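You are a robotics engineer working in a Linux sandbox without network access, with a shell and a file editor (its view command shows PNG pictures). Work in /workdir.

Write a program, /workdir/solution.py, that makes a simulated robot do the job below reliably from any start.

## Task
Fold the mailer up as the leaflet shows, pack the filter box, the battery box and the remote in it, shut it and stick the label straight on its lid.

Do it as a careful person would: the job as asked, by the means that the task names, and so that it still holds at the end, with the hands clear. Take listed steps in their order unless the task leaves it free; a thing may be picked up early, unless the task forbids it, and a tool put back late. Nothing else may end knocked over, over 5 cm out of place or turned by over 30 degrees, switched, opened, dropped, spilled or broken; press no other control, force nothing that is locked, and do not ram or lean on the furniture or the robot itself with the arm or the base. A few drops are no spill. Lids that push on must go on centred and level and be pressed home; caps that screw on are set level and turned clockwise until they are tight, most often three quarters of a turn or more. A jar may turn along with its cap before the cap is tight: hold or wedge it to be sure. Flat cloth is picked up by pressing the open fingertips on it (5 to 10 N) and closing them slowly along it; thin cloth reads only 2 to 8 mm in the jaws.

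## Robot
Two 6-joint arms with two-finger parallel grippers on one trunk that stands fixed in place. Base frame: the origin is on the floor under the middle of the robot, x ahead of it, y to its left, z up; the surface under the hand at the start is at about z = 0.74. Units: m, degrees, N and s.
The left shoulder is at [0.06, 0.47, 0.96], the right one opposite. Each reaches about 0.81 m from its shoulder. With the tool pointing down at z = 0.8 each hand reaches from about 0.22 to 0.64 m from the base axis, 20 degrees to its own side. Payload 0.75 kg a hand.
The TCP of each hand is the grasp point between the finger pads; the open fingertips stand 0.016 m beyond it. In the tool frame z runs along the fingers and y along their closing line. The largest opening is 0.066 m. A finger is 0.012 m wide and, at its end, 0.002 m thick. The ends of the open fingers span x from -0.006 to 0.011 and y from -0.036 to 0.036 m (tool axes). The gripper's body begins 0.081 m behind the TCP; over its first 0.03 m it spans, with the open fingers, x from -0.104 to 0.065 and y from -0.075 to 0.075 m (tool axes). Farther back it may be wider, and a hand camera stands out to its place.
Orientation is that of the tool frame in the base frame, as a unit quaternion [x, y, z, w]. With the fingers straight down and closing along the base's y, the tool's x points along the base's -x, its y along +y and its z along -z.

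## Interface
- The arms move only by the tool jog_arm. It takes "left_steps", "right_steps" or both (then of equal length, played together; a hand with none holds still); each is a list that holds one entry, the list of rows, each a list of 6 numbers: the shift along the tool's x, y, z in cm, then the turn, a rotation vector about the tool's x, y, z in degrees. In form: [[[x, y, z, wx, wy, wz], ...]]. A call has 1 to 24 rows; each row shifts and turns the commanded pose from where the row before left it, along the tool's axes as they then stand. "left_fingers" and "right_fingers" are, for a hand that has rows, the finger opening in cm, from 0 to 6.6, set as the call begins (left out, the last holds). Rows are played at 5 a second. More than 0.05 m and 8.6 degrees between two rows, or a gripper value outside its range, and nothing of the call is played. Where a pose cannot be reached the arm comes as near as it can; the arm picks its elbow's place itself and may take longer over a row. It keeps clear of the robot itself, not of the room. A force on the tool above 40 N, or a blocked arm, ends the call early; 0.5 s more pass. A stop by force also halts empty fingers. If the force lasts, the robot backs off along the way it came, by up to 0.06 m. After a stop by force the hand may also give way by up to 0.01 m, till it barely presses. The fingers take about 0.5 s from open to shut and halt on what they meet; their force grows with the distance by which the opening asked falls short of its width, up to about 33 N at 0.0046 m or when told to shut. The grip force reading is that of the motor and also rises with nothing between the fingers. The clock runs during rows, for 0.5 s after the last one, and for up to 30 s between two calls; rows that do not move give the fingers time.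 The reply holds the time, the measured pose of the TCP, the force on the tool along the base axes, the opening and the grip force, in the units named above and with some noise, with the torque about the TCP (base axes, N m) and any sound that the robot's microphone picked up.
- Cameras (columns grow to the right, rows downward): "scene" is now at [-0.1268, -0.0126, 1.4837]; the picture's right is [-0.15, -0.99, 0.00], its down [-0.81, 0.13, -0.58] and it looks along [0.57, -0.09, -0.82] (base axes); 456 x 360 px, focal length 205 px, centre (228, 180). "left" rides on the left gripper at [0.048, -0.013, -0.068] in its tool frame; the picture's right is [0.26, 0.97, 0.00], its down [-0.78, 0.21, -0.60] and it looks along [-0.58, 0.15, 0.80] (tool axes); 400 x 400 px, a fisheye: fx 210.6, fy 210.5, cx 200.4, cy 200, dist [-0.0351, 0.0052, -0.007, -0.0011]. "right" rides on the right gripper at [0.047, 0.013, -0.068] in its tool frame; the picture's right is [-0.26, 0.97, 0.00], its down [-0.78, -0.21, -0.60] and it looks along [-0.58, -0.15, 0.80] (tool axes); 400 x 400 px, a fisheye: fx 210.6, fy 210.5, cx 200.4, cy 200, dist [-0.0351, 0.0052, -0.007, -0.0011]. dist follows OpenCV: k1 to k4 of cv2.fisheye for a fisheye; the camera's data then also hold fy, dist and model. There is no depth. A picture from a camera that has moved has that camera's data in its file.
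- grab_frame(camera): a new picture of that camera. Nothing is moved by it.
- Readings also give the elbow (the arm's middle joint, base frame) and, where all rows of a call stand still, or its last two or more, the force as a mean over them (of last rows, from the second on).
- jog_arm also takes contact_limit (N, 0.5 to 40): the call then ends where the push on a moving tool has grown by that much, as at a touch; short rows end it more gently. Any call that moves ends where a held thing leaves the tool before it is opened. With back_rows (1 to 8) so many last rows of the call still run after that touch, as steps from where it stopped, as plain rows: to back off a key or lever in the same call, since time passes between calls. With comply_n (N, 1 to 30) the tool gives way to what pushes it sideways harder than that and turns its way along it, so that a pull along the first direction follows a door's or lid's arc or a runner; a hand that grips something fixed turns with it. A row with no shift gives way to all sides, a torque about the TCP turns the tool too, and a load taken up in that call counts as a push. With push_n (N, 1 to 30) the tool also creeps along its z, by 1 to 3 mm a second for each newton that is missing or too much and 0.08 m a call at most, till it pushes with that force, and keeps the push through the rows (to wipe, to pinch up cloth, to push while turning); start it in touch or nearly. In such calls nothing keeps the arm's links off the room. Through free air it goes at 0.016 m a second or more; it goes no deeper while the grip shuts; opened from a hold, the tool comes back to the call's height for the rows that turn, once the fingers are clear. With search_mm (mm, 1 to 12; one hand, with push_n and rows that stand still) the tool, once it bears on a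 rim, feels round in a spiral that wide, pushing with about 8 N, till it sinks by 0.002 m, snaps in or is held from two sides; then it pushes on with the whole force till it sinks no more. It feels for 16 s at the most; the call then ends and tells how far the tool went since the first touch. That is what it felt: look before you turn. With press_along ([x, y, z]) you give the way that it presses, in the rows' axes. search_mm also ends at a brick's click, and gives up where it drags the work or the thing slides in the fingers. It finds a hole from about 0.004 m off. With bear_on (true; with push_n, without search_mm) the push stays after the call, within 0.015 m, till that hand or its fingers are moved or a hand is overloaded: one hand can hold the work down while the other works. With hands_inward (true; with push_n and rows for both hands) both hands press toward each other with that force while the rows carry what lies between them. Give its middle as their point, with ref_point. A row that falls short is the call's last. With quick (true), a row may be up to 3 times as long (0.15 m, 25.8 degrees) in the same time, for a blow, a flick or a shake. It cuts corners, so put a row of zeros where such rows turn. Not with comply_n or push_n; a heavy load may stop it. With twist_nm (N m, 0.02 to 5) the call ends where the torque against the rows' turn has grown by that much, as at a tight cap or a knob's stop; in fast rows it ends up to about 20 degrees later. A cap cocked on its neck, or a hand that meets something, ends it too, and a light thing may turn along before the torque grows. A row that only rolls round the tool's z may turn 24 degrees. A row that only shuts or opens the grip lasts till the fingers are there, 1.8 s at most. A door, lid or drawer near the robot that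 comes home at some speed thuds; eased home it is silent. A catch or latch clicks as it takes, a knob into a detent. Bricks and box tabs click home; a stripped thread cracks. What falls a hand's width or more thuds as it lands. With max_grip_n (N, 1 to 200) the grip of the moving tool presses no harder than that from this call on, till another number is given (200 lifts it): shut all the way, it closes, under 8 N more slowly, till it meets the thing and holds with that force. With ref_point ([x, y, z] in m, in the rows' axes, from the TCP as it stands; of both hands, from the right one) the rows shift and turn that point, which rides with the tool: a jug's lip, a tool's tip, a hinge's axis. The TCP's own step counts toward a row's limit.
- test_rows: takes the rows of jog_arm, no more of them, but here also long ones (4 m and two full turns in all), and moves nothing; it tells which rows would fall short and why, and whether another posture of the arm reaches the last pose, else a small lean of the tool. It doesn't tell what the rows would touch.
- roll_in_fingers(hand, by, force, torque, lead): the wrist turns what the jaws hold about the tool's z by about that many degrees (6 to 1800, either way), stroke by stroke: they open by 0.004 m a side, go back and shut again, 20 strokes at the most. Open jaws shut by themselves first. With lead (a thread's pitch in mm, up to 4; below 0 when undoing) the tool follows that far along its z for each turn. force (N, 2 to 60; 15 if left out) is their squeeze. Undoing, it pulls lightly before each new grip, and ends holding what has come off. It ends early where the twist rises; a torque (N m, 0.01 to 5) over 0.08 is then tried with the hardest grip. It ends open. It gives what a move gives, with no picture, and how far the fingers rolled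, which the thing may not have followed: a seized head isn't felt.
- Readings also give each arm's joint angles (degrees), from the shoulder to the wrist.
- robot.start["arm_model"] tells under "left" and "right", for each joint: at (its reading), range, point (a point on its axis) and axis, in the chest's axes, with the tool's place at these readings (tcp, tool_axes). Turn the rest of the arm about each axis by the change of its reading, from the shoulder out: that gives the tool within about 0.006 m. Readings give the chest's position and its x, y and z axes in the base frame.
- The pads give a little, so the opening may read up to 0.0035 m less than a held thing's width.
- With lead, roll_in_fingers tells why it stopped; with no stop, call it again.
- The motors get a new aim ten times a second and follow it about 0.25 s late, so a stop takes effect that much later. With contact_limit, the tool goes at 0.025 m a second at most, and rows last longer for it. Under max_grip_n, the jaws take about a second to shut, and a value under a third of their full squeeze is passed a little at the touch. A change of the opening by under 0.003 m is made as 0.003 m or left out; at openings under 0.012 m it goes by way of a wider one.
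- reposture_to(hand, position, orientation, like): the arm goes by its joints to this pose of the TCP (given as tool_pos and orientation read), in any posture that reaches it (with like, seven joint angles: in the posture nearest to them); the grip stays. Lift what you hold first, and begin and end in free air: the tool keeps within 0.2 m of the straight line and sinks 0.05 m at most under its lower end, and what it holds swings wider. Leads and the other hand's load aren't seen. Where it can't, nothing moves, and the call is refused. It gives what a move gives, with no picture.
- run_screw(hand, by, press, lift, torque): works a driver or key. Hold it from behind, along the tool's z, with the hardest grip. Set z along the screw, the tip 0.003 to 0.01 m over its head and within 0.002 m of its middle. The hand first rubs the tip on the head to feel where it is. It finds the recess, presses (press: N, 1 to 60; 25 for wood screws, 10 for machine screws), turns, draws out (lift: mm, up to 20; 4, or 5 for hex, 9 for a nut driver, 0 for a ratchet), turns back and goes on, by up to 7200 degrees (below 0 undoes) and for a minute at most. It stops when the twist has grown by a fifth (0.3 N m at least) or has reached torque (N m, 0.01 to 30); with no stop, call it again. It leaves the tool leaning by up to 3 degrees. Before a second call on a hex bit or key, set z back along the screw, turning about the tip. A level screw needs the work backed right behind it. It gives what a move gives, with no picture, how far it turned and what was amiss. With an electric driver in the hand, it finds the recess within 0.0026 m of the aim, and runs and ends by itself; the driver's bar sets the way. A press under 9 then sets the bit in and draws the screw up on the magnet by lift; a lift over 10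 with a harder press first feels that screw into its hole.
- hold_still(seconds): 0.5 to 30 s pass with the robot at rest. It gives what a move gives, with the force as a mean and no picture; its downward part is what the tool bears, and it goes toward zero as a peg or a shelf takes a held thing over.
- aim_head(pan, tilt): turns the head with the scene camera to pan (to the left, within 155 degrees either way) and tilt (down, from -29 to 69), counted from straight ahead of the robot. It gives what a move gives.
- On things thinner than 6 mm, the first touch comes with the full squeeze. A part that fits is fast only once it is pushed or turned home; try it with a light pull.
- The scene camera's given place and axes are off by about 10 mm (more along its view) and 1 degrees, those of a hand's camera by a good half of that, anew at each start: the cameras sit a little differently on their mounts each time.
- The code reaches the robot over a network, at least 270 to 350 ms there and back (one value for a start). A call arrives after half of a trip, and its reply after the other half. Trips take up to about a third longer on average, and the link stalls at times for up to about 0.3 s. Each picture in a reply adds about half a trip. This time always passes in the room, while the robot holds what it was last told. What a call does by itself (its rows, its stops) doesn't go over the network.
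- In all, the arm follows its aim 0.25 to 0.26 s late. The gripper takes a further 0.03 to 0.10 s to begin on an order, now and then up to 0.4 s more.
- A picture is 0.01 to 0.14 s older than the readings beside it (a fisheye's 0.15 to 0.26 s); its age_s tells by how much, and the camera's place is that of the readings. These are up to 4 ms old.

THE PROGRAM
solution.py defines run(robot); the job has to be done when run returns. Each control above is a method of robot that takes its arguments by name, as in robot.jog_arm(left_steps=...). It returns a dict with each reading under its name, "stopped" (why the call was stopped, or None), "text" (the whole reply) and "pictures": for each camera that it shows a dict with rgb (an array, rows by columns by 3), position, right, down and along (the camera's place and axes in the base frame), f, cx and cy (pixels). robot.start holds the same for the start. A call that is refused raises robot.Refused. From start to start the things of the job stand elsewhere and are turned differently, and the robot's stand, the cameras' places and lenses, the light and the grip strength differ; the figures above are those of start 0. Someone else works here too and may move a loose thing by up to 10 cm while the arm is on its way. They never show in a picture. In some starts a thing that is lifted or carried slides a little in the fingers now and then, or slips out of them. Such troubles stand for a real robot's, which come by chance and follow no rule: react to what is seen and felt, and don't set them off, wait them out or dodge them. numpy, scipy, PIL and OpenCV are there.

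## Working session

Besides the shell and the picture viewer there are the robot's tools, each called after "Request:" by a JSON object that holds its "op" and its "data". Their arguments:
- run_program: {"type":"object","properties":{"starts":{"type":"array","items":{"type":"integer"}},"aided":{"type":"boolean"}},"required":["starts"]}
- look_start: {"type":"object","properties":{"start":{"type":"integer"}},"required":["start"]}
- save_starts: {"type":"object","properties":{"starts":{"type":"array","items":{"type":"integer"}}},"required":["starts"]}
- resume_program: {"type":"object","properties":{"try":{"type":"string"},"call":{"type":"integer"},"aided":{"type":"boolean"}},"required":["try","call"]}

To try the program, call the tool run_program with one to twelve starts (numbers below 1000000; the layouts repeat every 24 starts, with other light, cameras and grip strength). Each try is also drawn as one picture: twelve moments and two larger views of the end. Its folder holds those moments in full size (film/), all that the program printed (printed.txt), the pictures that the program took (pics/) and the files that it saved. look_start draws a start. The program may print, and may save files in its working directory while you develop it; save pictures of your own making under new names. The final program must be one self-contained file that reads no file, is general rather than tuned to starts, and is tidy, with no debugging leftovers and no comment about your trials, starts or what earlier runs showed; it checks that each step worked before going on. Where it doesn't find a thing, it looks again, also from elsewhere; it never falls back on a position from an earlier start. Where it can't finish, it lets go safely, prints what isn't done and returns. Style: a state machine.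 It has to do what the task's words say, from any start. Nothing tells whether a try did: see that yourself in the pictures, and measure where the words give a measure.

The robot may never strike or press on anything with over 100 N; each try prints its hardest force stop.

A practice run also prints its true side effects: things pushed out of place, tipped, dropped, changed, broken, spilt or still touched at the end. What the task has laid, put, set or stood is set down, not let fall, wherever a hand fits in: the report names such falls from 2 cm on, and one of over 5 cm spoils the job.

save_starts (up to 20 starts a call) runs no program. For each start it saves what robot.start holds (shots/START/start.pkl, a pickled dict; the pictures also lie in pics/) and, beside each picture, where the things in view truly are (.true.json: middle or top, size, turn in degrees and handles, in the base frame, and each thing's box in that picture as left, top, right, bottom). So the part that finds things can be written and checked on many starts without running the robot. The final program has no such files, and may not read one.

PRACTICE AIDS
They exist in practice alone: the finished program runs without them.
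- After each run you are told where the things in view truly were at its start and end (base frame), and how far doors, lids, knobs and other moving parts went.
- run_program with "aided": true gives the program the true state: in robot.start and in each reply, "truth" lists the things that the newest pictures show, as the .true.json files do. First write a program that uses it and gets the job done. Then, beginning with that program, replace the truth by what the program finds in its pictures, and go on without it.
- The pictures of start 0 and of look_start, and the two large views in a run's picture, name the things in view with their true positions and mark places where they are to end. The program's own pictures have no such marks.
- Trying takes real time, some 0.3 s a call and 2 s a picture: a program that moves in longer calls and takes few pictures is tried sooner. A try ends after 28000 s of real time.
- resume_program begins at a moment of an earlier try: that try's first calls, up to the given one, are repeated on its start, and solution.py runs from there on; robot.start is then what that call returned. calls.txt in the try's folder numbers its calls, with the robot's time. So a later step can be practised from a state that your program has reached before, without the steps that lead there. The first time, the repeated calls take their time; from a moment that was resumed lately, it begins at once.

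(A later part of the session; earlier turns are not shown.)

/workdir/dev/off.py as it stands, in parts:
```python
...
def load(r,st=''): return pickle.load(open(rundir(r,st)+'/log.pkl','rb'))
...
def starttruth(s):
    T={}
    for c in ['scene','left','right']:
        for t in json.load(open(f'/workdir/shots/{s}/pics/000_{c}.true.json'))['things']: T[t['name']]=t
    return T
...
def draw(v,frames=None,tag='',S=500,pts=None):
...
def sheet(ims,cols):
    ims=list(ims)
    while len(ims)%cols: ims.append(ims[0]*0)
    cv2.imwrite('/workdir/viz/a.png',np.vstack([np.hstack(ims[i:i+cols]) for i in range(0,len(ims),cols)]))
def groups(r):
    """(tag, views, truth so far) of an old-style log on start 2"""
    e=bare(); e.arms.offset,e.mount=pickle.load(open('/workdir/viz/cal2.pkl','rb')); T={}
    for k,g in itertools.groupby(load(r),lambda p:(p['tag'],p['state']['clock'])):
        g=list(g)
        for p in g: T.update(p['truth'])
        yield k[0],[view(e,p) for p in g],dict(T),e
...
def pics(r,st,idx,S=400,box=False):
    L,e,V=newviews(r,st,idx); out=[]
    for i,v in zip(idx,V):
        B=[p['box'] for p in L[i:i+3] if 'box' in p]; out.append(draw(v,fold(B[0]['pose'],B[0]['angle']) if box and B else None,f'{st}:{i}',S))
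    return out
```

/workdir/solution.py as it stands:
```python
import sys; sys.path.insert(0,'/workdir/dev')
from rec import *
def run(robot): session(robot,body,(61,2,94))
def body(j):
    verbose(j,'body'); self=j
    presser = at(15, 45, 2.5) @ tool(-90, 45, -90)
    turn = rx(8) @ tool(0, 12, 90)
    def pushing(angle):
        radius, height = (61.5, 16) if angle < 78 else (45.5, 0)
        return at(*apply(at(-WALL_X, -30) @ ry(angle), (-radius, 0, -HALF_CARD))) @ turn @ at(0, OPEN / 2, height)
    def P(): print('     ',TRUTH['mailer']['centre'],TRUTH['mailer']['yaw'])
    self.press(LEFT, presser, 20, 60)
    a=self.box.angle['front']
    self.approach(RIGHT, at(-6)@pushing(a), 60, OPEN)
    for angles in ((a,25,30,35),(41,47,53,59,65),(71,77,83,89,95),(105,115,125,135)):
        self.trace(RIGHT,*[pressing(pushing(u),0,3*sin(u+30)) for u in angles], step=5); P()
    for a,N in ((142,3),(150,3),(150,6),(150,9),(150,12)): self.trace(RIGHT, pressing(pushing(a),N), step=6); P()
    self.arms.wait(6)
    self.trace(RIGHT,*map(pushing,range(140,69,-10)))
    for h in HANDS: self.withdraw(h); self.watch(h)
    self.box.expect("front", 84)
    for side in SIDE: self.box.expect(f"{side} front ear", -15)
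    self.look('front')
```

```bash
cd /workdir; cat dev/rec.py dev/mr dev/o dev/build dev/ed.py dev/off.py; cat dev/dry2.py
```

```text
"""recording wrapper for practice runs"""
from off import *
import sys,traceback,copy,os
LOG=[]; TRUTH={}; SHOWN={}; N=[0]; MARK={}; ST={}
def where(): return '/'.join(f.name for f in traceback.extract_stack() if f.filename.endswith('main.py') and f.name not in('run','look','work'))
def hook():
    call=Arms.call
    def c(s,name,**k):
        N[0]+=1
        r=call(s,name,**k); TRUTH.update({t['name']:t for t in r.get('truth',[])})
        if name=='grab_frame':
            p=dict(r['pictures'][k['camera']],cam=k['camera'],state={a:b for a,b in s.reading.items() if a not in('pictures','truth','text','arm_model')},truth=dict(TRUTH),tag=where(),n=N[0]); LOG.append(p)
            x=[l for l in r['text'].split('\n') if 'heard' in l]
        else: x=[l for l in r['text'].split('\n') if not l.startswith(('clock','left_','right_','chest','head','left joints','right joints')) and (name=='jog_arm' or 'heard' in l)]
        if x: print('   !',where(),' '.join(x)[:170])
        return r
    Arms.call=c
    fit=Box.fit
    def f(b,views,**k):
        before=copy.deepcopy(b.__dict__); fit(b,views,**k); LOG[-1].update(before=before,box=copy.deepcopy(b.__dict__)); m=TRUTH.get('mailer'); o=''
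        if m:
            o=f" e({b.pose[0,3]-1000*m['centre'][0]:.0f},{b.pose[1,3]-1000*m['centre'][1]:.0f},{heading(b.pose)-m['yaw']-90:.0f})"+(f" tilt{m['tilt']}" if m['tilt'] else '')
            for n in HINGES:
                t=TRUTH.get('mailer '+TRUE[n],{}).get('now',0); old=SHOWN.get(n,(0,0))
                if abs(t-old[0])>2.5 or abs(b.angle[n]-old[1])>5: o+=f' {short(n)}={t:.0f}'+(f'[{b.angle[n]:.0f}]' if abs(t-b.angle[n])>3 else ''); SHOWN[n]=(t,b.angle[n])
        print(f"{len(LOG)-1} {where()} ({b.pose[0,3]:.0f},{b.pose[1,3]:.0f},{heading(b.pose):.0f}) a{100*b.agreement(views):.0f}"+o)
    Box.fit=f
def mark(j,name):
    r=j.arms.robot; j.arms.robot=None; MARK[N[0]]=pickle.dumps((j.__dict__,TRUTH)); j.arms.robot=r; print(f"== {name} call {N[0]} t{j.arms.reading['clock']:.0f}")
def session(robot,body,resume=None):
    if type(robot).__name__=='Fake': return body(robot.job(Job(robot)))
    sys.stdout=open('out.txt','w',buffering=1); hook()
    if resume:
        j=Job.__new__(Job); d,T=pickle.loads(pickle.load(open(rundir(*resume[:2])+'/marks.pkl','rb'))[resume[2]]); j.__dict__=d; TRUTH.update(T); j.arms.robot=robot; N[0]=resume[2]; j.arms.reading=robot.start
    else: j=Job(robot)
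    try: body(j)
    except Exception as e:
        print('EXC',[f'{f.name}:{f.lineno}' for f in traceback.extract_tb(e.__traceback__)][2:],repr(e)); j.box.fit(j.eyes.take(*Eyes.CAMERAS))
    finally:
        mark(j,'end'); pickle.dump(LOG,open('log.pkl','wb')); pickle.dump(MARK,open('marks.pkl','wb')); pickle.dump((j.arms.offset,j.eyes.mount),open('cal.pkl','wb'))
def steps(j,*names):
    for n in names:
        n=n.split(); mark(j,' '.join(n)); getattr(j,n[0])(*n[1:])
def verbose(j,*names):
    play=Arms.play
    def p(s,paths,**k):
        try: play(s,paths,**k)
        finally:
            fr=[f for f in traceback.extract_stack() if f.name in names]
            if fr and not any(w in where() for w in('approach','withdraw','swing')):
                o=f'  .{fr[0].name[:6]}:{fr[0].lineno}'
                for h in paths:
                    o+=f" {h[0]}{(inv(j.box.pose)@s.pose(h))[:3,3].round().astype(int)} d{(s.pose(h)-s.aim[h].pose)[:3,3].round(1)} g{s.gap(h):.1f}"
                for c in HANDS: s.call('grab_frame',camera=c)
                for n in HINGES:
                    t=TRUTH.get('mailer '+TRUE[n],{}).get('now',0); old=SHOWN.get(n,(0,0))
                    if abs(t-old[0])>1.5: o+=f' {short(n)}={t:.0f}'; SHOWN[n]=(t,old[1])
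                print(len(LOG)-1,re.sub(' +',' ',o),'tilt',TRUTH['mailer']['tilt'])
    Arms.play=p
#!/bin/bash
# mr [run,start,call] < body
/workdir/dev/build
{ cat <<F
import sys; sys.path.insert(0,'/workdir/dev')
from rec import *
def run(robot): session(robot,body,${1:+(}${1:-None}${1:+)})
def body(j):
F
sed 's/^/    /'; } > /workdir/solution.py
#!/bin/bash
# o [tail-lines] [start]
r=$(ls /workdir/runs | grep '^[0-9]' | tail -1 | cut -d_ -f1); for d in /workdir/runs/${r}_start${2:-*}; do echo "## $(basename $d)"; tail -n ${1:-200} $d/out.txt; done
#!/bin/bash
cat /workdir/src/[0-9]*.py > /workdir/dev/main.py
import glob
def sub(old,new,n=1):
    hits=[f for f in glob.glob('/workdir/src/*.py') if old in open(f).read()]
    assert len(hits)==1 and (n==0 or open(hits[0]).read().count(old)==n),(old[:70],hits)
    s=open(hits[0]).read(); open(hits[0],'w').write(s.replace(old,new))
def span(a,b,new):
    f,=[f for f in glob.glob('/workdir/src/*.py') if a in open(f).read()]; s=open(f).read(); assert s.count(a)==1,a; i=s.index(a); k=s.index(b,i+1) if b else len(s); open(f,'w').write(s[:i]+new+s[k:])
"""offline helpers: logs -> views"""
from main import *
import main,pickle,glob,time,json
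np.set_printoptions(precision=2,suppress=True,linewidth=200)
TRUE={'front':'front wall','back':'back wall','lid':'lid','tuck':'tuck flap'}
for h in HANDS: TRUE.update({f'{h} {a}':f'{h} {b}' for a,b in [('front ear','front ear'),('back ear','back ear'),('outer','outer wall'),('top','wall top'),('inner','inner wall'),('wing','lid wing')]})
def short(n): return ''.join(w[0] for w in n.split()) if ' ' in n else n
def rundir(r,st=''): return sorted(glob.glob(f'/workdir/runs/{int(r):03d}_start{st or "*"}'))[0]
def load(r,st=''): return pickle.load(open(rundir(r,st)+'/log.pkl','rb'))
def bare():
    a=Arms.__new__(Arms); a.offset={h:np.zeros(6) for h in HANDS}; return Eyes(a)
def view(eyes,p): eyes.arms.reading=p['state']; return eyes.locate(View(p['cam'],p,eyes.arms))
def starttruth(s):
    T={}
    for c in ['scene','left','right']:
        for t in json.load(open(f'/workdir/shots/{s}/pics/000_{c}.true.json'))['things']: T[t['name']]=t
    return T
def startviews(s):
    S=pickle.load(open(f'/workdir/shots/{s}/start.pkl','rb')); e=bare()
    return e,[view(e,dict(S['pictures'][c],cam=c,state=S)) for c in Eyes.CAMERAS]
def draw(v,frames=None,tag='',S=500,pts=None):
    im=np.clip(v.rgb[...,::-1],0,255); im=(255*(im/255.)**0.75).astype(np.uint8); o=np.array([0,0]); n=400
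    if v.name=='scene':
        n=220; o=np.clip((v.project(np.array([[400,0,760.]]))[0]-n/2).astype(int),0,(456-n,360-n)); im=im[o[1]:o[1]+n,o[0]:o[0]+n]
    k=S/n; im=cv2.resize(im,(S,S),interpolation=cv2.INTER_CUBIC)
    if frames:
        X=RIM.placed(frames,RIM.points,True); c=v.camera[:3,3]; X=X[distance_to_card(frames,c,unit(X-c))>norm(X-c,axis=1)-2]; u=v.project(X)
        for a,ok in zip(u,v.sees(u)): cv2.circle(im,tuple(((a-o+.5)*k).astype(int)),1,(0,0,255) if ok else (0,200,255),-1)
    if pts is not None:
        for a in v.project(pts): cv2.circle(im,tuple(((a-o+.5)*k).astype(int)),1,(255,0,255),-1)
    if v.name!='scene': im=np.ascontiguousarray(im[::-1,::-1])
    cv2.putText(im,tag,(5,18),0,0.55,(0,255,255),2); return im
def sheet(ims,cols):
    ims=list(ims)
    while len(ims)%cols: ims.append(ims[0]*0)
    cv2.imwrite('/workdir/viz/a.png',np.vstack([np.hstack(ims[i:i+cols]) for i in range(0,len(ims),cols)]))
def groups(r):
    """(tag, views, truth so far) of an old-style log on start 2"""
    e=bare(); e.arms.offset,e.mount=pickle.load(open('/workdir/viz/cal2.pkl','rb')); T={}
    for k,g in itertools.groupby(load(r),lambda p:(p['tag'],p['state']['clock'])):
        g=list(g)
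        for p in g: T.update(p['truth'])
        yield k[0],[view(e,p) for p in g],dict(T),e
def truebox(T,base={}):
    b=Box(); m=T['mailer']; b.pose=at(m['centre'][0]*1000+5,m['centre'][1]*1000-1,BASE_Z)@rz(m['yaw']+90)
    for n in HINGES: b.angle[n]=T.get('mailer '+TRUE[n],{}).get('now',base.get(n,0))
    return b
def newviews(r,st,idx):
    L=load(r,st); e=bare(); e.arms.offset,e.mount=pickle.load(open(rundir(r,st)+'/cal.pkl','rb')); return L,e,[view(e,L[i]) for i in idx]
def pics(r,st,idx,S=400,box=False):
    L,e,V=newviews(r,st,idx); out=[]
    for i,v in zip(idx,V):
        B=[p['box'] for p in L[i:i+3] if 'box' in p]; out.append(draw(v,fold(B[0]['pose'],B[0]['angle']) if box and B else None,f'{st}:{i}',S))
    return out
"""dry run of solution.py over layouts: reach and collisions, perception stubbed"""
import sys; sys.path.insert(0,'/workdir/dev')
from off import *
import rec,runpy,traceback,collections
rec.mark=rec.verbose=lambda *a:None
@lru_cache(None)
def hpts(g):
    out=[]
    for H in hand_parts(g):
        V=H.points; E={tuple(sorted((s[i],s[i-1]))) for s in H.simplices for i in range(3)}
        out.append(np.vstack([np.linspace(V[a],V[b],int(norm(V[a]-V[b])/25)+2) for a,b in E]))
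    return np.vstack(out),np.repeat(range(6),[len(o) for o in out])
PN=['f+','f-','rail','cam','brk','wrist']
def hdist(g,Y):
    d=np.array([(Y@H.equations[:,:3].T+H.equations[:,3]).max(1) for H in hand_parts(g)]); i,k=np.unravel_index(d.argmin(),d.shape); return d[i,k],i,k
def tp(t,dz=0): return at(*(1000*np.array(t['centre'])+(0,0,dz)))@rz(t['yaw'])
W=collections.defaultdict(dict)
class Fake:
    Refused=RuntimeError
    def __init__(s,st):
        s.st=st; s.start=pickle.load(open(f'/workdir/shots/{st}/start.pkl','rb')); s.T=T=starttruth(st); s.d=dict(s.start,text='',stopped=None); s.P={}; s.j=None
        s.feeder=tp(T['label'],-38)@at(y=48); s.board=moved_to(tp(T.get('order board') or T['filter box']),np.r_[tp(T.get('order board') or T['filter box'])[:2,3],744])
    def job(s,j):
        s.j=j; main.Eyes.take=lambda *a:[]; main.Eyes.calibrate=lambda *a:None; Box.fit=Box.scan=lambda *a,**k:None; Box.agreement=lambda *a:1
        def search(b,v): b.pose=moved_to(tp(s.T['mailer'])@rz(90),np.r_[tp(s.T['mailer'])[:2,3],BASE_Z])
        Box.search=search
        def room(r,*a):
            X=grid(MAP_X,MAP_Y,[745]); r.distance=np.minimum(*[(abs(apply(inv(P),X))[:,:2]-h).max(1) for P,h in((s.feeder,(60,59)),(s.board,(70,130)))]).reshape(len(MAP_X),-1).astype(np.float32)+2.5
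        Room.__init__=room
        def bs(b,v):
            t=s.T.get(b.name,s.T['filter box']); b.pose=tp(t,b.size[2]/2)
        Block.search=bs; Block.fit=lambda *a,**k:True; main.require=lambda *a:None
        return j
    def q(s,h): return np.delete(s.d[h+'_joint angles'],2)
    def put(s,h,P):
        s.P[h]=P; q=min(postures(h,P@TCP_TO_TIP),key=lambda q:abs(q-s.q(h)).sum()); s.d[h+'_tool_pos']=list(P[:3,3]/1000); s.d[h+'_joint angles']=list(np.insert(q,2,0))
    def reposture_to(s,hand,position,orientation,like):
        s.d[hand+'_joint angles']=like; s.put(hand,motion(np.r_[1000*np.array(position),np.degrees(Rotation.from_quat(orientation).as_rotvec())])); return dict(s.d)
    def note(s,k,v,info=''):
        w=W[(s.at,k)]
        if s.st not in w or v<w[s.st][0]: w[s.st]=(round(v),info)
    def jog_arm(s,**k):
        s.at='/'.join(f'{f.name}:{f.lineno}' for f in traceback.extract_stack() if f.filename.endswith('main.py') and f.name not in('run','play','move','move_together','trace','trace_together','swing','work'))
        M=[h for h in HANDS if h+'_steps' in k]; n=len(k[M[0]+'_steps'][0]); b=s.j.box; X=RIM.placed(b.frames(),RIM.points,True); up=np.flatnonzero(X[:,2]>748)
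        for i in range(n):
            for h in M:
                if h+'_fingers' in k: s.d[h+'_finger_gap']=k[h+'_fingers']/100
                r=np.array(k[h+'_steps'][0][i]); assert norm(r[:3])<5 and norm(r[3:])<8.6,r
                q0=s.q(h); s.put(h,s.P[h]@motion(r*(10,10,10,1,1,1))); q=s.q(h)
                if q[2]<40: s.note(h[0]+'-elbow',q[2]-40)
                if abs(q[4])<10: s.note(h[0]+'-sing',abs(q[4])-10)
                if abs(q-q0).max()>25: s.note(h[0]+'-jump',-abs(q-q0).max())
                if i%2 and i<n-1: continue
                P=s.P[h]@TCP_TO_TIP; g=round(1000*s.d[h+'_finger_gap']); Y,part=hpts(g); Y=apply(P,Y); o=OTHER[h]
                for name,d in (('table',Y[:,2]-740+99*(part<2)),('plate',np.maximum(Y[:,0]-185,Y[:,2]-833)),('feeder',(abs(apply(inv(s.feeder),Y)+(0,12,0))-(60,71,38)).max(1)),('items',(abs(apply(inv(s.board),Y))-(35,110,21)).max(1))):
                    if d.min()<5: s.note(f'{h[0]}-{name}',d.min(),PN[part[d.argmin()]])
                d,a,c=hdist(round(1000*s.d[o+'_finger_gap']),apply(inv(s.P[o]@TCP_TO_TIP),Y))
                if d<8: s.note('hands',d,f'{h[0]}.{PN[part[c]]}/{PN[a]}')
                if len(up) and CARD:
                    d,a,c=hdist(g,apply(inv(P),X[up]))
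                    if d<3: s.note(h[0]+'-card',d,PN[a]+'/'+short(list(PANELS)[RIM.panel[up[c]]]))
        return dict(s.d)
    def hold_still(s,**k): return dict(s.d)
    aim_head=hold_still
fol=main.follow
def follow2(h,a,g):
    q=fol(h,a,g); d=difference(chain(h,q)[0],g)
    if norm(d[3:])>3: F.at='/'.join(f'{f.name}:{f.lineno}' for f in traceback.extract_stack() if f.filename.endswith('main.py') and f.name not in('run','play','move','move_together','trace','trace_together','swing','work','tcp_commands','joint_commands','<dictcomp>')); F.note(h[0]+'-turned',-norm(d[3:]),str(q.round()))
    return q
main.follow=follow2
CARD='c' in sys.argv[2:]
for st in eval(sys.argv[1]):
    F=Fake(st)
    try: runpy.run_path('/workdir/solution.py')['run'](F)
    except Exception as e: print(st,[f'{f.name}:{f.lineno}' for f in traceback.extract_tb(e.__traceback__)][4:],repr(e))
for (a,k),w in W.items():
    s=min(w,key=w.get); print(a,k,*w[s],f'@{s}',list(w) if len(w)<6 else f'x{len(w)}')
```

```bash
cd /workdir; cat dev/steps.py; cat solution.py; ls runs | tail -20
```

```text
from bot import *
EX=np.array([1.,0,0]); EY=np.array([0,1.,0])
def V(*a): return np.array(a,float)
def e(u): return V(cs(u),0,sn(u))
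def start(b):
    b.go('right',(np.array([0.33,-0.25,1.0]),DOWN))
    b.drag(0.405,-0.02,-3)
def front(b):
    W=b.W; rep=b.rep
    HR=tool(-90,45,-90); hp=V(-20,65,2.5)
    b.go('left',W(hp+EZ*40,HR))
    t=(0.003,0.034,TIP); N=18
    P=lambda u,z=1.5,dn=0: W([-49,-70,z],tool(0,2.3-u,90),t,F=-EZ*dn)
    b.swing('right',P(0,25),f=6.6); b.go('right',P(0,5),P(0),P(0,dn=N),step=0.004)
    b.go('right',*[P(0,dn=N)]*6,f=0,max_grip_n=11); rep('shut',cams=['left'])
    b.go('right',*[P(u,dn=N) for u in range(3,46,3)]); rep('lift',cams=['left'])
    b.go('left',W(hp+EZ*5,HR)); b.go('left',W(hp,HR),W(hp,HR,F=-EZ*8),step=0.004)
    b.go('right',P(45),P(45,20),P(10,60),f=6.6,max_grip_n=200); rep('rel',cams=['left'])
    b.go('left',W(hp,HR),W(hp+EZ*20,HR)); rep('free'); b.setframe()
    R=tool(78,40,90); H=V(-51.5,-45,0); hp=V(32,-35,2.5)
    b.swing('right',W([-110,-60,70],R),f=0)
    b.go('left',W(hp+EZ*15,HR)); b.go('left',W(hp,HR),W(hp,HR,F=-EZ*14),step=0.004)
    b.go('right',W([-124,-45,30],R),W([-122,-45,4],R))
    U=range(17,96,6)
    arc=lambda u: W(H+e(180-u)*62+V(-3,0,-15),R,F=EX*5*cs(u))
    b.both([W(hp,HR,F=-EZ*14-EX*3) for u in U],[arc(u) for u in U],step=0.005); rep('90')
    over=lambda u: W(H+e(180-u)*45+e(270-u)*(2.5+4*sn(u)),R)
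    last=100
    for top,wait in ((140,0),(140,10),(160,0),(170,0)):
        b.go('right',*[over(u) for u in range(last,top+1,10)],step=0.006)
        if wait: b.r.hold_still(seconds=wait)
        rep(f'over{top}',cams=['right','left'])
        b.go('right',*[over(u) for u in range(top,49,-10)],step=0.01); rep('rel',cams=['right','left']); last=60
    b.go('right',W([-100,-60,100],R)); b.go('left',W(hp,HR),W(hp+EZ*20,HR),W([20,120,100],HR)); rep('front'); b.setframe()
def about(b,p,R,pivot,Q,F=Z3,shift=Z3,tip=(0.003,0,TIP)):
    pivot=V(*pivot); return b.W(pivot+Q@(V(*p)-pivot)+shift,Q@R,tip,F=F)
def handle(h,wall,z=32,y=45,tilt=30,roll=180):
    s=SIDE[h]; Q=ry(wall-90); R=Q@tool(-90*s,tilt,roll)
    return V(-51.5,0,0)+Q@V(0,s*y,32)-R[:,2]*(z-32),R
def on(b,panel,ang,p,R,F=Z3,tip=(0.003,0,TIP)):
    Q,t=place(ang)[panel]; return b.W(Q@V(*p)+t,Q@R,tip,F=F)
def other(h): return 'left' if h=='right' else 'right'
def home(h): return V(0.33,0.22*SIDE[h],0.93)
def backed(a,d): return (a[0]-a[1][:,2]*d/1000,a[1])
def leave(b,h,d=70,f=None):
    a=b.aim[h]; b.go(h,a[:2],a[:2],backed(a,d),f=f); b.go(h,(home(h),a[1]))
def come(b,h,a,d=70,f=None,flip=None):
    b.swing(h,(home(h),a[1]),f=f,flip=flip); b.go(h,backed(a,d)); b.go(h,a,step=0.01)
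def press(b,h,p=(12,45),N=14):
    s=SIDE[h]; R=tool(-60*s,15,0); p=V(p[0],p[1]*s,2.5); come(b,h,b.W(p+EZ*12,R),100,0); b.go(h,b.W(p,R),b.W(p,R,F=-EZ*N),step=0.004)
def up(b,h,d=(0,0,90),f=None):
    a=b.aim[h]; b.go(h,a[:2],a[:2],(a[0]+b.Rm@V(*d)/1000,a[1]),f=f)
def Hd(b,h,lift=0,roll=0,N=0,wall=86):
    s=SIDE[h]; return about(b,*handle(h,wall,36,33,24,180),(-51.5,33*s,0),rx(-roll*s),shift=EZ*lift,F=-EZ*N)
def grab(b,h):
    b.free=('front',); w=b.ang['front']; come(b,h,Hd(b,h,wall=w),70,4.5); b.go(h,*[Hd(b,h,wall=w)]*3,f=0); assert b.dry or b.last[h+'_finger_gap']>0.001
def back(b):
    W=b.W; rep=lambda t: b.rep(t,'left',['scene','left']); b.ang['front']=84; n='left back ear'
    grab(b,'right'); b.o[0]=0.365; b.Rm=rz(5); b.go('right',Hd(b,'right',24,6),step=0.01)
    R=tool(-115,90,-90); R0=rx(45)@R
    S=lambda y: W((88,y,38),R0)
    come(b,'left',S(165),30,6.6,True); rep('tilted')
    G=lambda u,z=0,tip=TIPV: on(b,n,{'back':u,n:np.interp(u,[0,65,115,141],[45,0,0,-25])},(88,100,0),R,tip=tip)
    b.go('left',S(96),step=0.01); rep('under'); b.free=('front','left back ear','left wing')
    b.go('left',*[S(96)]*3,f=0); rep('shut'); assert b.dry or b.last['left_finger_gap']>0.001
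    b.both([G(10)],[Hd(b,'right')]); rep('down')
    b.go('left',*[G(u) for u in range(15,46,5)]); rep('b45')
    b.go('left',*[G(u) for u in range(50,91,5)]); rep('b90'); b.ang['back']=90; leave(b,'right',70,3); rep('alone'); b.ang['back']=0
    b.go('left',*[G(u) for u in range(95,121,5)]); rep('b120')
    b.go('left',*[G(u) for u in range(123,145,3)]); b.r.hold_still(seconds=6); rep('b144')
    b.go('left',*[G(u) for u in range(136,83,-4)]); rep('b84')
    b.ang['back']=84; leave(b,'left',f=3); rep('rel'); b.setframe()
def crease(b,h,n,at,R,r=30,depth=25,gap=0,stay=False,flip=None,back=60,g=33,give=0):
    par,H,d,_=PANELS[n]; H=V(*H)+V(abs(d[1]),abs(d[0]))*at; rep=lambda t: b.rep(t,h,[h]); fr=b.free; b.free=fr+(n,)
    Q,t=place(b.ang)[par]; P=lambda o,m: b.W(Q@V(*(H+V(*d)*o),m)+t,R)
    A=lambda u: P(r*cs(u)+5*sn(u),r*sn(u)-6*cs(u)-g/2-1+give*np.clip(u/20,0,1))
    come(b,h,A(-25),back,g/10,flip); b.go(h,*[A(u) for u in range(-20,91,10)]); rep('s90'); b.need(n,60)
    b.go(h,P(-depth,4),step=0.006); rep('in'); b.go(h,*[P(-depth,1+gap/2)]*4,f=gap/10); b.r.hold_still(seconds=4); rep('pinch')
    def go():
        b.go(h,P(-depth,4),P(-depth,4),f=g/10); b.go(h,P(25,4),step=0.01); rep('rel'); leave(b,h,back); b.ang[n]=98 if b.dry else b.ang[n]
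    if stay: return go
    go(); b.free=fr
def ears(b,h):
    s=SIDE[h]; crease(b,h,h+' front ear',-72,tool(-90*s,48,0),depth=20); crease(b,h,h+' back ear',78,tool(-90*s,62,0),depth=13,back=40)
def side(b,h):
    W=b.W; s=SIDE[h]; o=other(h); rep=lambda t: b.rep(t,h,[h])
    b.go(o,Hd(b,o,35,12,wall=90),step=0.01)
    R=tool(-72*s,46,0)
    come(b,h,W((-20,s*230,62),R),30,0); rep('tilted')
    b.go(h,W((-20,s*198,62),R),step=0.01)
    A=lambda u: W((-20,s*(88.2+112*cs(u)+3*sn(u)),112*sn(u)-3*cs(u)),R)
    b.both([A(34),A(34)],[Hd(b,o,wall=90),Hd(b,o,N=8,wall=90)],step=0.01) if s>0 else b.both([Hd(b,o,wall=90),Hd(b,o,N=8,wall=90)],[A(34),A(34)],step=0.01); rep('held')
    b.go(h,*[A(u) for u in range(40,91,5)]); rep('a90'); b.need(h+' outer',70)
    B=lambda u: W((-20,s*(88.2-49*sn(u)+3*cs(u)),63+49*cs(u)+3*sn(u)),R)
    b.go(h,*[B(u) for u in range(10,101,10)]); b.r.hold_still(seconds=4); rep('b100')
    leave(b,h); rep('rel')
def roll(b,h):
    W=b.W; s=SIDE[h]; o=other(h); rep=lambda t: b.rep(t,h,[h]); b.free=('front','ear'); b.look('roll'); b.setframe()
    R=tool(0,18,180); sg=-s*np.sign(R[1,1]); P=lambda y,z,g=66,F=Z3: W((0,s*y,z),R,(0.003,sg*g/2000,TIP),F=F)
    come(b,h,P(125,110),50,6.6)
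    b.go(h,P(110,105),P(70,100),P(50,85),P(40,78),P(38,65),step=0.01); rep('r0')
    for u in range(10,91,10):
        r=np.interp(u,[0,30,90],[43,42,53]); y=81.4-r*cs(u)-1.5*sn(u); g=np.interp(u,[30,60,90],[102,96,90.2])-y
        b.go(h,P(y,63-r*sn(u)+2*cs(u),g),f=g/10)
    rep('r90'); b.go(h,*[P(y,9,g)]*3,f=0); rep('g0')
    b.go(h,P(y,10,g),P(y,10,g),f=3); leave(b,h); rep('rel'); b.need(h+' outer',85); b.ang.update({h+' outer':90,h+' top':80,h+' inner':100})
def flaps(b):
    W=b.W; b.free=('lid','left wing')
    G=W((51.5,48,122),tool(-90,75,0)); come(b,'left',G,95,3.5); b.go('left',G,G,f=0); b.look('lid'); b.setframe()
    crease(b,'right','tuck',-10,tool(90,35,180),r=42,depth=22,gap=14,g=60,give=10)
    done=crease(b,'right','right wing',165,tool(90,75,0),r=38,depth=25,g=56,give=8,stay=True,back=40)
    b.go('left',G,G,f=2); b.go('left',backed(G,110)); b.go('left',W((90,160,140),tool(-90,75,0))); b.free=('lid','wing'); b.look('swap'); b.setframe()
    crease(b,'left','left wing',165,tool(-90,75,0),r=38,depth=25,g=56,give=8,back=40); done(); b.free=()
def shut(b):
    W=b.W; rep=lambda t: b.rep(t,'right',['scene','right']); b.free=('lid','tuck','left top','left outer','left inner'); b.look('shut'); b.setframe()
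    L=tool(-90,35,-90); T=lambda z,N=0: W((15,85,z),L,F=-EZ*N)
    come(b,'left',T(75),50,0); b.go('left',T(66),T(65,22),step=0.004)
    def P(l,d,t,g,up=0,N=0):
        R=ry(-t)@tool(90,28,0); return W(V(51.5,15,62.8)+V(-sn(l),0,cs(l))*(99.5-d)+V(cs(l),0,sn(l))*(1.5+up),R,(-0.003,np.sign(R[0,1])*g/2000,TIP),F=-EZ*N)
    come(b,'right',P(0,0,0,36,8),50,3.6); b.go('right',P(0,14,0,36,6),P(0,14,0,36),step=0.005); g=36; rep('l0')
    for l in range(15,46,15): b.ang['lid']=l-7; b.go('right',*[P(u,14+u*16/45,u*12/45,36) for u in range(l-10,l+1,5)]); rep(f'l{l}'); b.need('lid',l-15)
    for l in (53,58,63,68): b.ang['lid']=l; b.go('right',P(l,30,l-33,g)); rep(f'l{l}'); b.need('lid',l-15)
    for k in (.25,.5,.75,1): b.go('right',P(68+22*k,30-20*k,35-30*k,g)); rep(f'k{k}')
    for N in (6,12,20): b.go('right',*[P(90,10,5,g,N=N)]*3); rep(f'N{N}')
    up(b,'right'); rep('up'); leave(b,'left'); leave(b,'right'); b.look('end')
import sys; sys.path.insert(0,'/workdir/dev')
from rec import *
def run(robot): session(robot,body,(61,2,94))
def body(j):
    verbose(j,'body'); self=j
    presser = at(15, 45, 2.5) @ tool(-90, 45, -90)
    turn = rx(8) @ tool(0, 12, 90)
    def pushing(angle):
        radius, height = (61.5, 16) if angle < 78 else (45.5, 0)
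        return at(*apply(at(-WALL_X, -30) @ ry(angle), (-radius, 0, -HALF_CARD))) @ turn @ at(0, OPEN / 2, height)
    def P(): print('     ',TRUTH['mailer']['centre'],TRUTH['mailer']['yaw'])
    self.press(LEFT, presser, 20, 60)
    a=self.box.angle['front']
    self.approach(RIGHT, at(-6)@pushing(a), 60, OPEN)
    for angles in ((a,25,30,35),(41,47,53,59,65),(71,77,83,89,95),(105,115,125,135)):
        self.trace(RIGHT,*[pressing(pushing(u),0,3*sin(u+30)) for u in angles], step=5); P()
    for a,N in ((142,3),(150,3),(150,6),(150,9),(150,12)): self.trace(RIGHT, pressing(pushing(a),N), step=6); P()
    self.arms.wait(6)
    self.trace(RIGHT,*map(pushing,range(140,69,-10)))
    for h in HANDS: self.withdraw(h); self.watch(h)
    self.box.expect("front", 84)
    for side in SIDE: self.box.expect(f"{side} front ear", -15)
    self.look('front')
051_start2
052_start2
053_start2
054_start2
055_start2
056_start2
057_start2
058_start2
059_start16
059_start2
059_start5
059_start7
060_start2
060_start5
060_start8
061_start2
061_start5
061_start8
062_start2
063_start2
```

```bash
cd /workdir; ls runs/058_start2; for r in 056 058; do sed -n '1,60p' runs/${r}_start2/solution.py 2>/dev/null | cut -c1-260; done; dev/py <<'E'
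for s in range(24):
    T=starttruth(s); o=f'{s:2d}'
    for n in ('filter box','battery box','remote','order board','label'):
        t=T.get(n); o+=f" |{t['centre'][0]*1000:4.0f},{t['centre'][1]*1000:4.0f},{t['yaw']:4.0f}" if t else ' |      -       '
    print(o)
print(list(T))
E
```

```text
calls.txt
film
film.png
log.pkl
out.txt
pics
printed.txt
solution.py
import sys; sys.path.insert(0,'/workdir/dev')
from steps import *
def run(robot):
    sys.stdout=open("out.txt","w",buffering=1)
    b=Bot(robot,OFF2)
    try: body(b)
    except Exception as e:
        if b.dry: raise
        import traceback; print([f.lineno for f in traceback.extract_tb(e.__traceback__)],repr(e)); b.look('err')
    finally: b.save()
def body(b):
    W=b.W
    b.look('s'); o0,R0=np.array([.341,.008,.7415]),rz(-3); T=b.truth['label']; b.o=np.array(T['centre']); b.Rm=rz(T['yaw']+90); h='right'; b.free=('',)
    def rep(t): b.rep(t,h,[h]); print('     ',[v for k,v in b.truth['label'].items() if k not in('name','box','size')])
    def P(a,d=0,dz=0,r=0,dx=0):
        Q=ry(a); S=rx(r); H=V(0,15,0); return W(H+S@(V(-8+dx,32,0)+Q@V(-9-d,0,0)-H)+EZ*dz,S@Q@tool(-15,90,-90))
    b.swing(h,P(55,50),f=3); b.go(h,P(55,20,-12,dx=-12),P(55,0,-10,dx=-12),P(55,0,-3),step=0.01); rep('at')
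    b.go(h,*[P(55)]*4,f=0); rep('shut')
    for r in (5,10,15,25): b.go(h,P(55,0,2,r),step=0.003); rep('r'+str(r))
    for z in (10,20,35): b.go(h,P(55,0,z,25),step=0.002); rep('z'+str(z))
    assert b.dry or b.truth['label']['foot_top_z'][1]>0.86
    b.go(h,P(55,0,90,25)); rep('up')
    b.o,b.Rm=o0+V(0,0,.0645),R0; b.go(h,P(55,0,90)); b.swing('left',W((40,150,30),tool(-90,60,0)),f=6.6)
    for a in (55,35): b.go(h,P(a,0,70)); rep('over'); b.snap('left')
import sys; sys.path.insert(0,'/workdir/dev')
from steps import *
def run(robot):
    sys.stdout=open("out.txt","w",buffering=1)
    b=Bot(robot,OFF2)
    try: body(b)
    except Exception as e:
        if b.dry: raise
        import traceback; print([f.lineno for f in traceback.extract_tb(e.__traceback__)],repr(e)); b.look('err')
    finally: b.save()
def body(b):
    W=b.W
    b.look('s'); b.o,b.Rm=np.array([.341,.008,.8055]),rz(-3); h='right'; b.free=('',)
    def rep(t): b.rep(t,h,[h]); print('     ',[v for k,v in b.truth['label'].items() if k not in('name','box','size')])
    def P(a,d=0,dz=0,r=0,dx=0,N=0):
        Q=ry(a); S=rx(r); H=V(0,32,0); return W(H+S@(V(-8+dx,32,0)+Q@V(-9-d,0,0)-H)+EZ*dz,S@Q@tool(10,90,-90),F=-EZ*N)
    b.go('left',W((40,190,90),tool(-90,60,0)))
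    L=tool(-110,40,0); b.swing('left',W((40,120,90),L),f=0)
    b.go(h,P(45,0,45)); b.go(h,P(45,0,-2),step=0.003); rep('down')
    b.go('left',W((22,30,25),L)); b.go('left',W((22,30,2),L),W((22,30,1),L,F=-EZ*18),step=0.004); rep('held')
    b.go(h,*[P(45,0,0,dx=3)]*3,f=0.8); rep('open')
    for d in (4,8,12,16,20,25): b.go(h,P(45,0,0,dx=3-d),step=0.002); rep('d%d'%d)
 0 | 408, 331, -89 | 488, 332, -82 | 331, 330, -95 |      -        | 371,-388, -54
 1 | 373, 343,-130 | 433, 290,-124 | 315, 393,-137 | 369, 346,-131 | 379,-392, -63
 2 | 444, 343, 108 | 368, 319, 115 | 518, 367, 102 | 449, 345, 108 | 389,-322, -76
 3 | 379, 301, -97 | 459, 291, -91 | 303, 312,-104 | 374, 302, -98 | 335,-422, -92
 4 | 461, 347, 139 | 408, 286, 146 | 512, 404, 133 | 465, 350, 139 | 300,-369, -98
 5 | 467, 324, -74 | 544, 345, -68 | 393, 303, -81 |      -        | 306,-354, -90
 6 | 369, 250,  72 | 293, 276,  78 | 441, 225,  65 | 373, 248,  71 | 323,-501, -80
 7 | 412, 323, -81 | 491, 335, -74 | 336, 311, -87 |      -        | 373,-392, -91
 8 | 411, 181,-105 | 488, 160, -98 | 337, 202,-111 | 406, 183,-105 | 322,-478, -81
 9 | 359, 268,  88 | 279, 272,  94 | 436, 264,  81 | 364, 268,  87 | 328,-378, -72
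10 | 429, 337,-110 | 504, 309,-103 | 357, 364,-116 | 424, 339,-110 | 375,-331,-122
11 | 424, 338, 163 | 401, 262, 170 | 447, 412, 157 |      -        | 311,-388, -56
12 | 378, 320,  69 | 303, 348,  76 | 449, 292,  63 | 382, 318,  69 | 323,-321, -75
13 | 434, 244,  97 | 355, 234, 104 | 511, 253,  91 | 439, 244,  97 | 340,-462,-106
14 | 363, 312,-104 | 440, 293, -97 | 288, 331,-110 | 358, 313,-104 | 325,-332,-107
15 | 383, 348, -79 | 461, 363, -72 | 307, 333, -85 | 378, 347, -79 | 318,-374, -81
16 | 383, 342,-105 | 460, 321, -98 | 309, 361,-111 | 378, 343,-105 | 335,-388, -80
17 | 407, 234, -96 | 487, 225, -90 | 331, 243,-103 | 402, 235, -97 | 379,-434, -94
18 | 398, 300,  48 | 339, 354,  55 | 455, 248,  42 | 402, 297,  48 | 317,-408, -83
19 | 420, 343, -68 | 494, 372, -61 | 348, 314, -74 | 415, 341, -68 | 388,-356, -96
20 | 398, 291, -77 | 477, 308, -71 | 323, 274, -84 |      -        | 359,-431,-108
21 | 402, 295,  59 | 334, 337,  66 | 468, 256,  53 |      -        | 323,-404,-125
22 | 445, 322, -89 | 525, 322, -83 | 368, 321, -96 | 440, 322, -90 | 338,-363,-108
23 | 388, 356,  13 | 371, 434,  19 | 404, 281,   6 | 389, 351,  12 | 402,-360, -53
['mailer', 'filter box', 'mailer inside', 'battery box', 'remote', 'label', 'mailer right outer wall', 'mailer back wall', 'mailer right back ear', 'mailer right wall top', 'mailer front wall', 'mailer right front ear', 'mailer right inner wall', 'mailer lid', 'mailer right lid wing', 'order board']
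```

```bash
cd /workdir; dev/py <<'E'
T=starttruth(0)
for n in ('filter box','battery box','remote','label','mailer inside'): print({k:v for k,v in T[n].items() if k!='box'})
L=load(61,5); print([(i,p['cam']) for i,p in enumerate(L[:20])])
sheet(pics(61,5,[1,4,5],400)+pics(61,8,[1,4,5],400),3)
E
```

```text
{'name': 'filter box', 'centre': [0.408, 0.331, 0.756], 'size': [0.058, 0.05, 0.016], 'yaw': -89.0, 'tilt': 0, 'foot_top_z': [0.748, 0.764]}
{'name': 'battery box', 'centre': [0.488, 0.332, 0.756], 'size': [0.056, 0.036, 0.017], 'yaw': -82.0, 'tilt': 0, 'foot_top_z': [0.748, 0.765]}
{'name': 'remote', 'centre': [0.331, 0.33, 0.756], 'size': [0.054, 0.038, 0.017], 'yaw': -95.0, 'tilt': 0, 'foot_top_z': [0.748, 0.765]}
{'name': 'label', 'centre': [0.371, -0.388, 0.815], 'size': [0.09, 0.07, 0.0], 'yaw': -54.0, 'tilt': 0, 'foot_top_z': [0.815, 0.816]}
{'name': 'mailer inside', 'top': [0.357, 0.046, 0.743], 'size': [0.132, 0.076], 'yaw': -59.0}
[(0, 'scene'), (1, 'left'), (2, 'right'), (3, 'scene'), (4, 'left'), (5, 'right'), (6, 'left'), (7, 'left'), (8, 'left'), (9, 'left'), (10, 'left'), (11, 'left'), (12, 'right'), (13, 'right'), (14, 'right'), (15, 'right'), (16, 'right'), (17, 'right'), (18, 'scene'), (19, 'left')]
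```

View /workdir/viz/a.png

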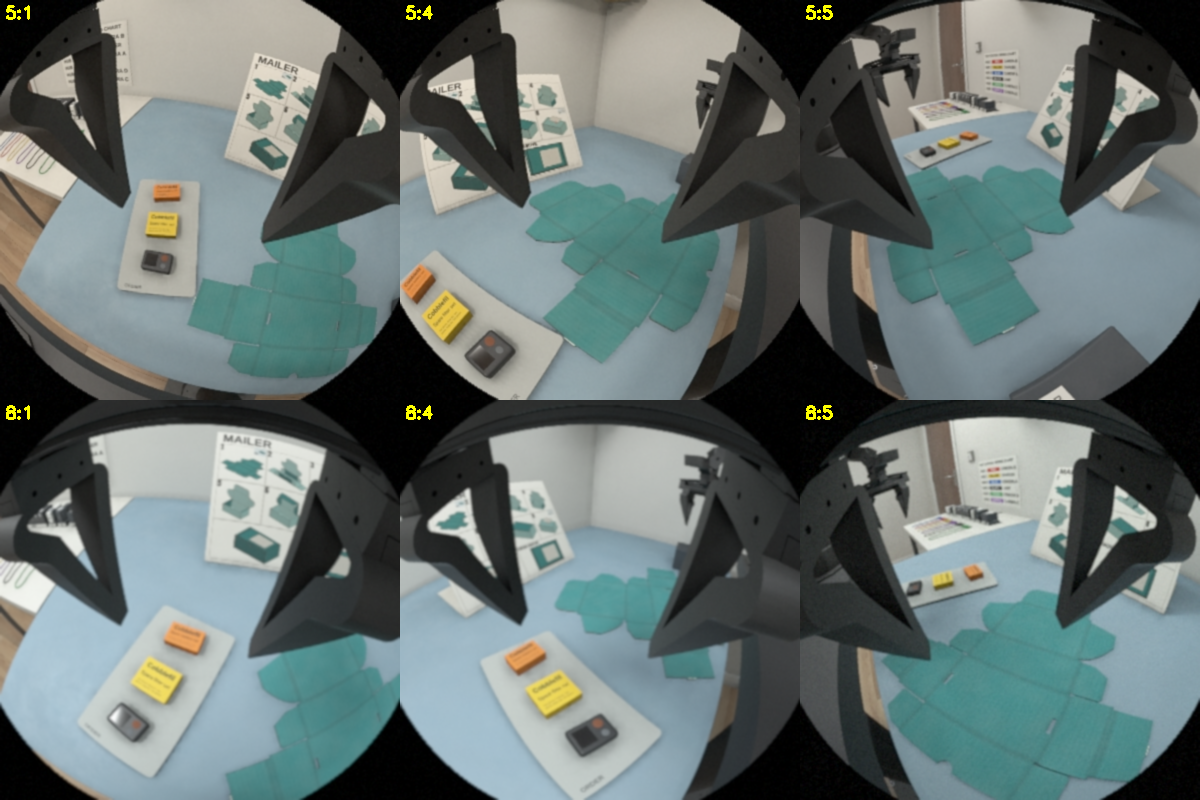

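```bash
cd /workdir; dev/py <<'E'
G=list(groups(56)); print([(g[0],[v.name for v in g[1]]) for g in G])
ims=[]
for i in (0,1,2,-2,-1):
    ims+=[draw(v,None,G[i][0],330) for v in G[i][1]]
sheet(ims[:8],4)
E
```

```text
[('', ['scene']), ('s', ['scene', 'left', 'right']), ('at', ['right']), ('shut', ['right']), ('r5', ['right']), ('r10', ['right']), ('r15', ['right']), ('r25', ['right']), ('z10', ['right']), ('z20', ['right']), ('z35', ['right']), ('up', ['right']), ('over', ['right']), ('', ['left']), ('over', ['right']), ('', ['left'])]
```

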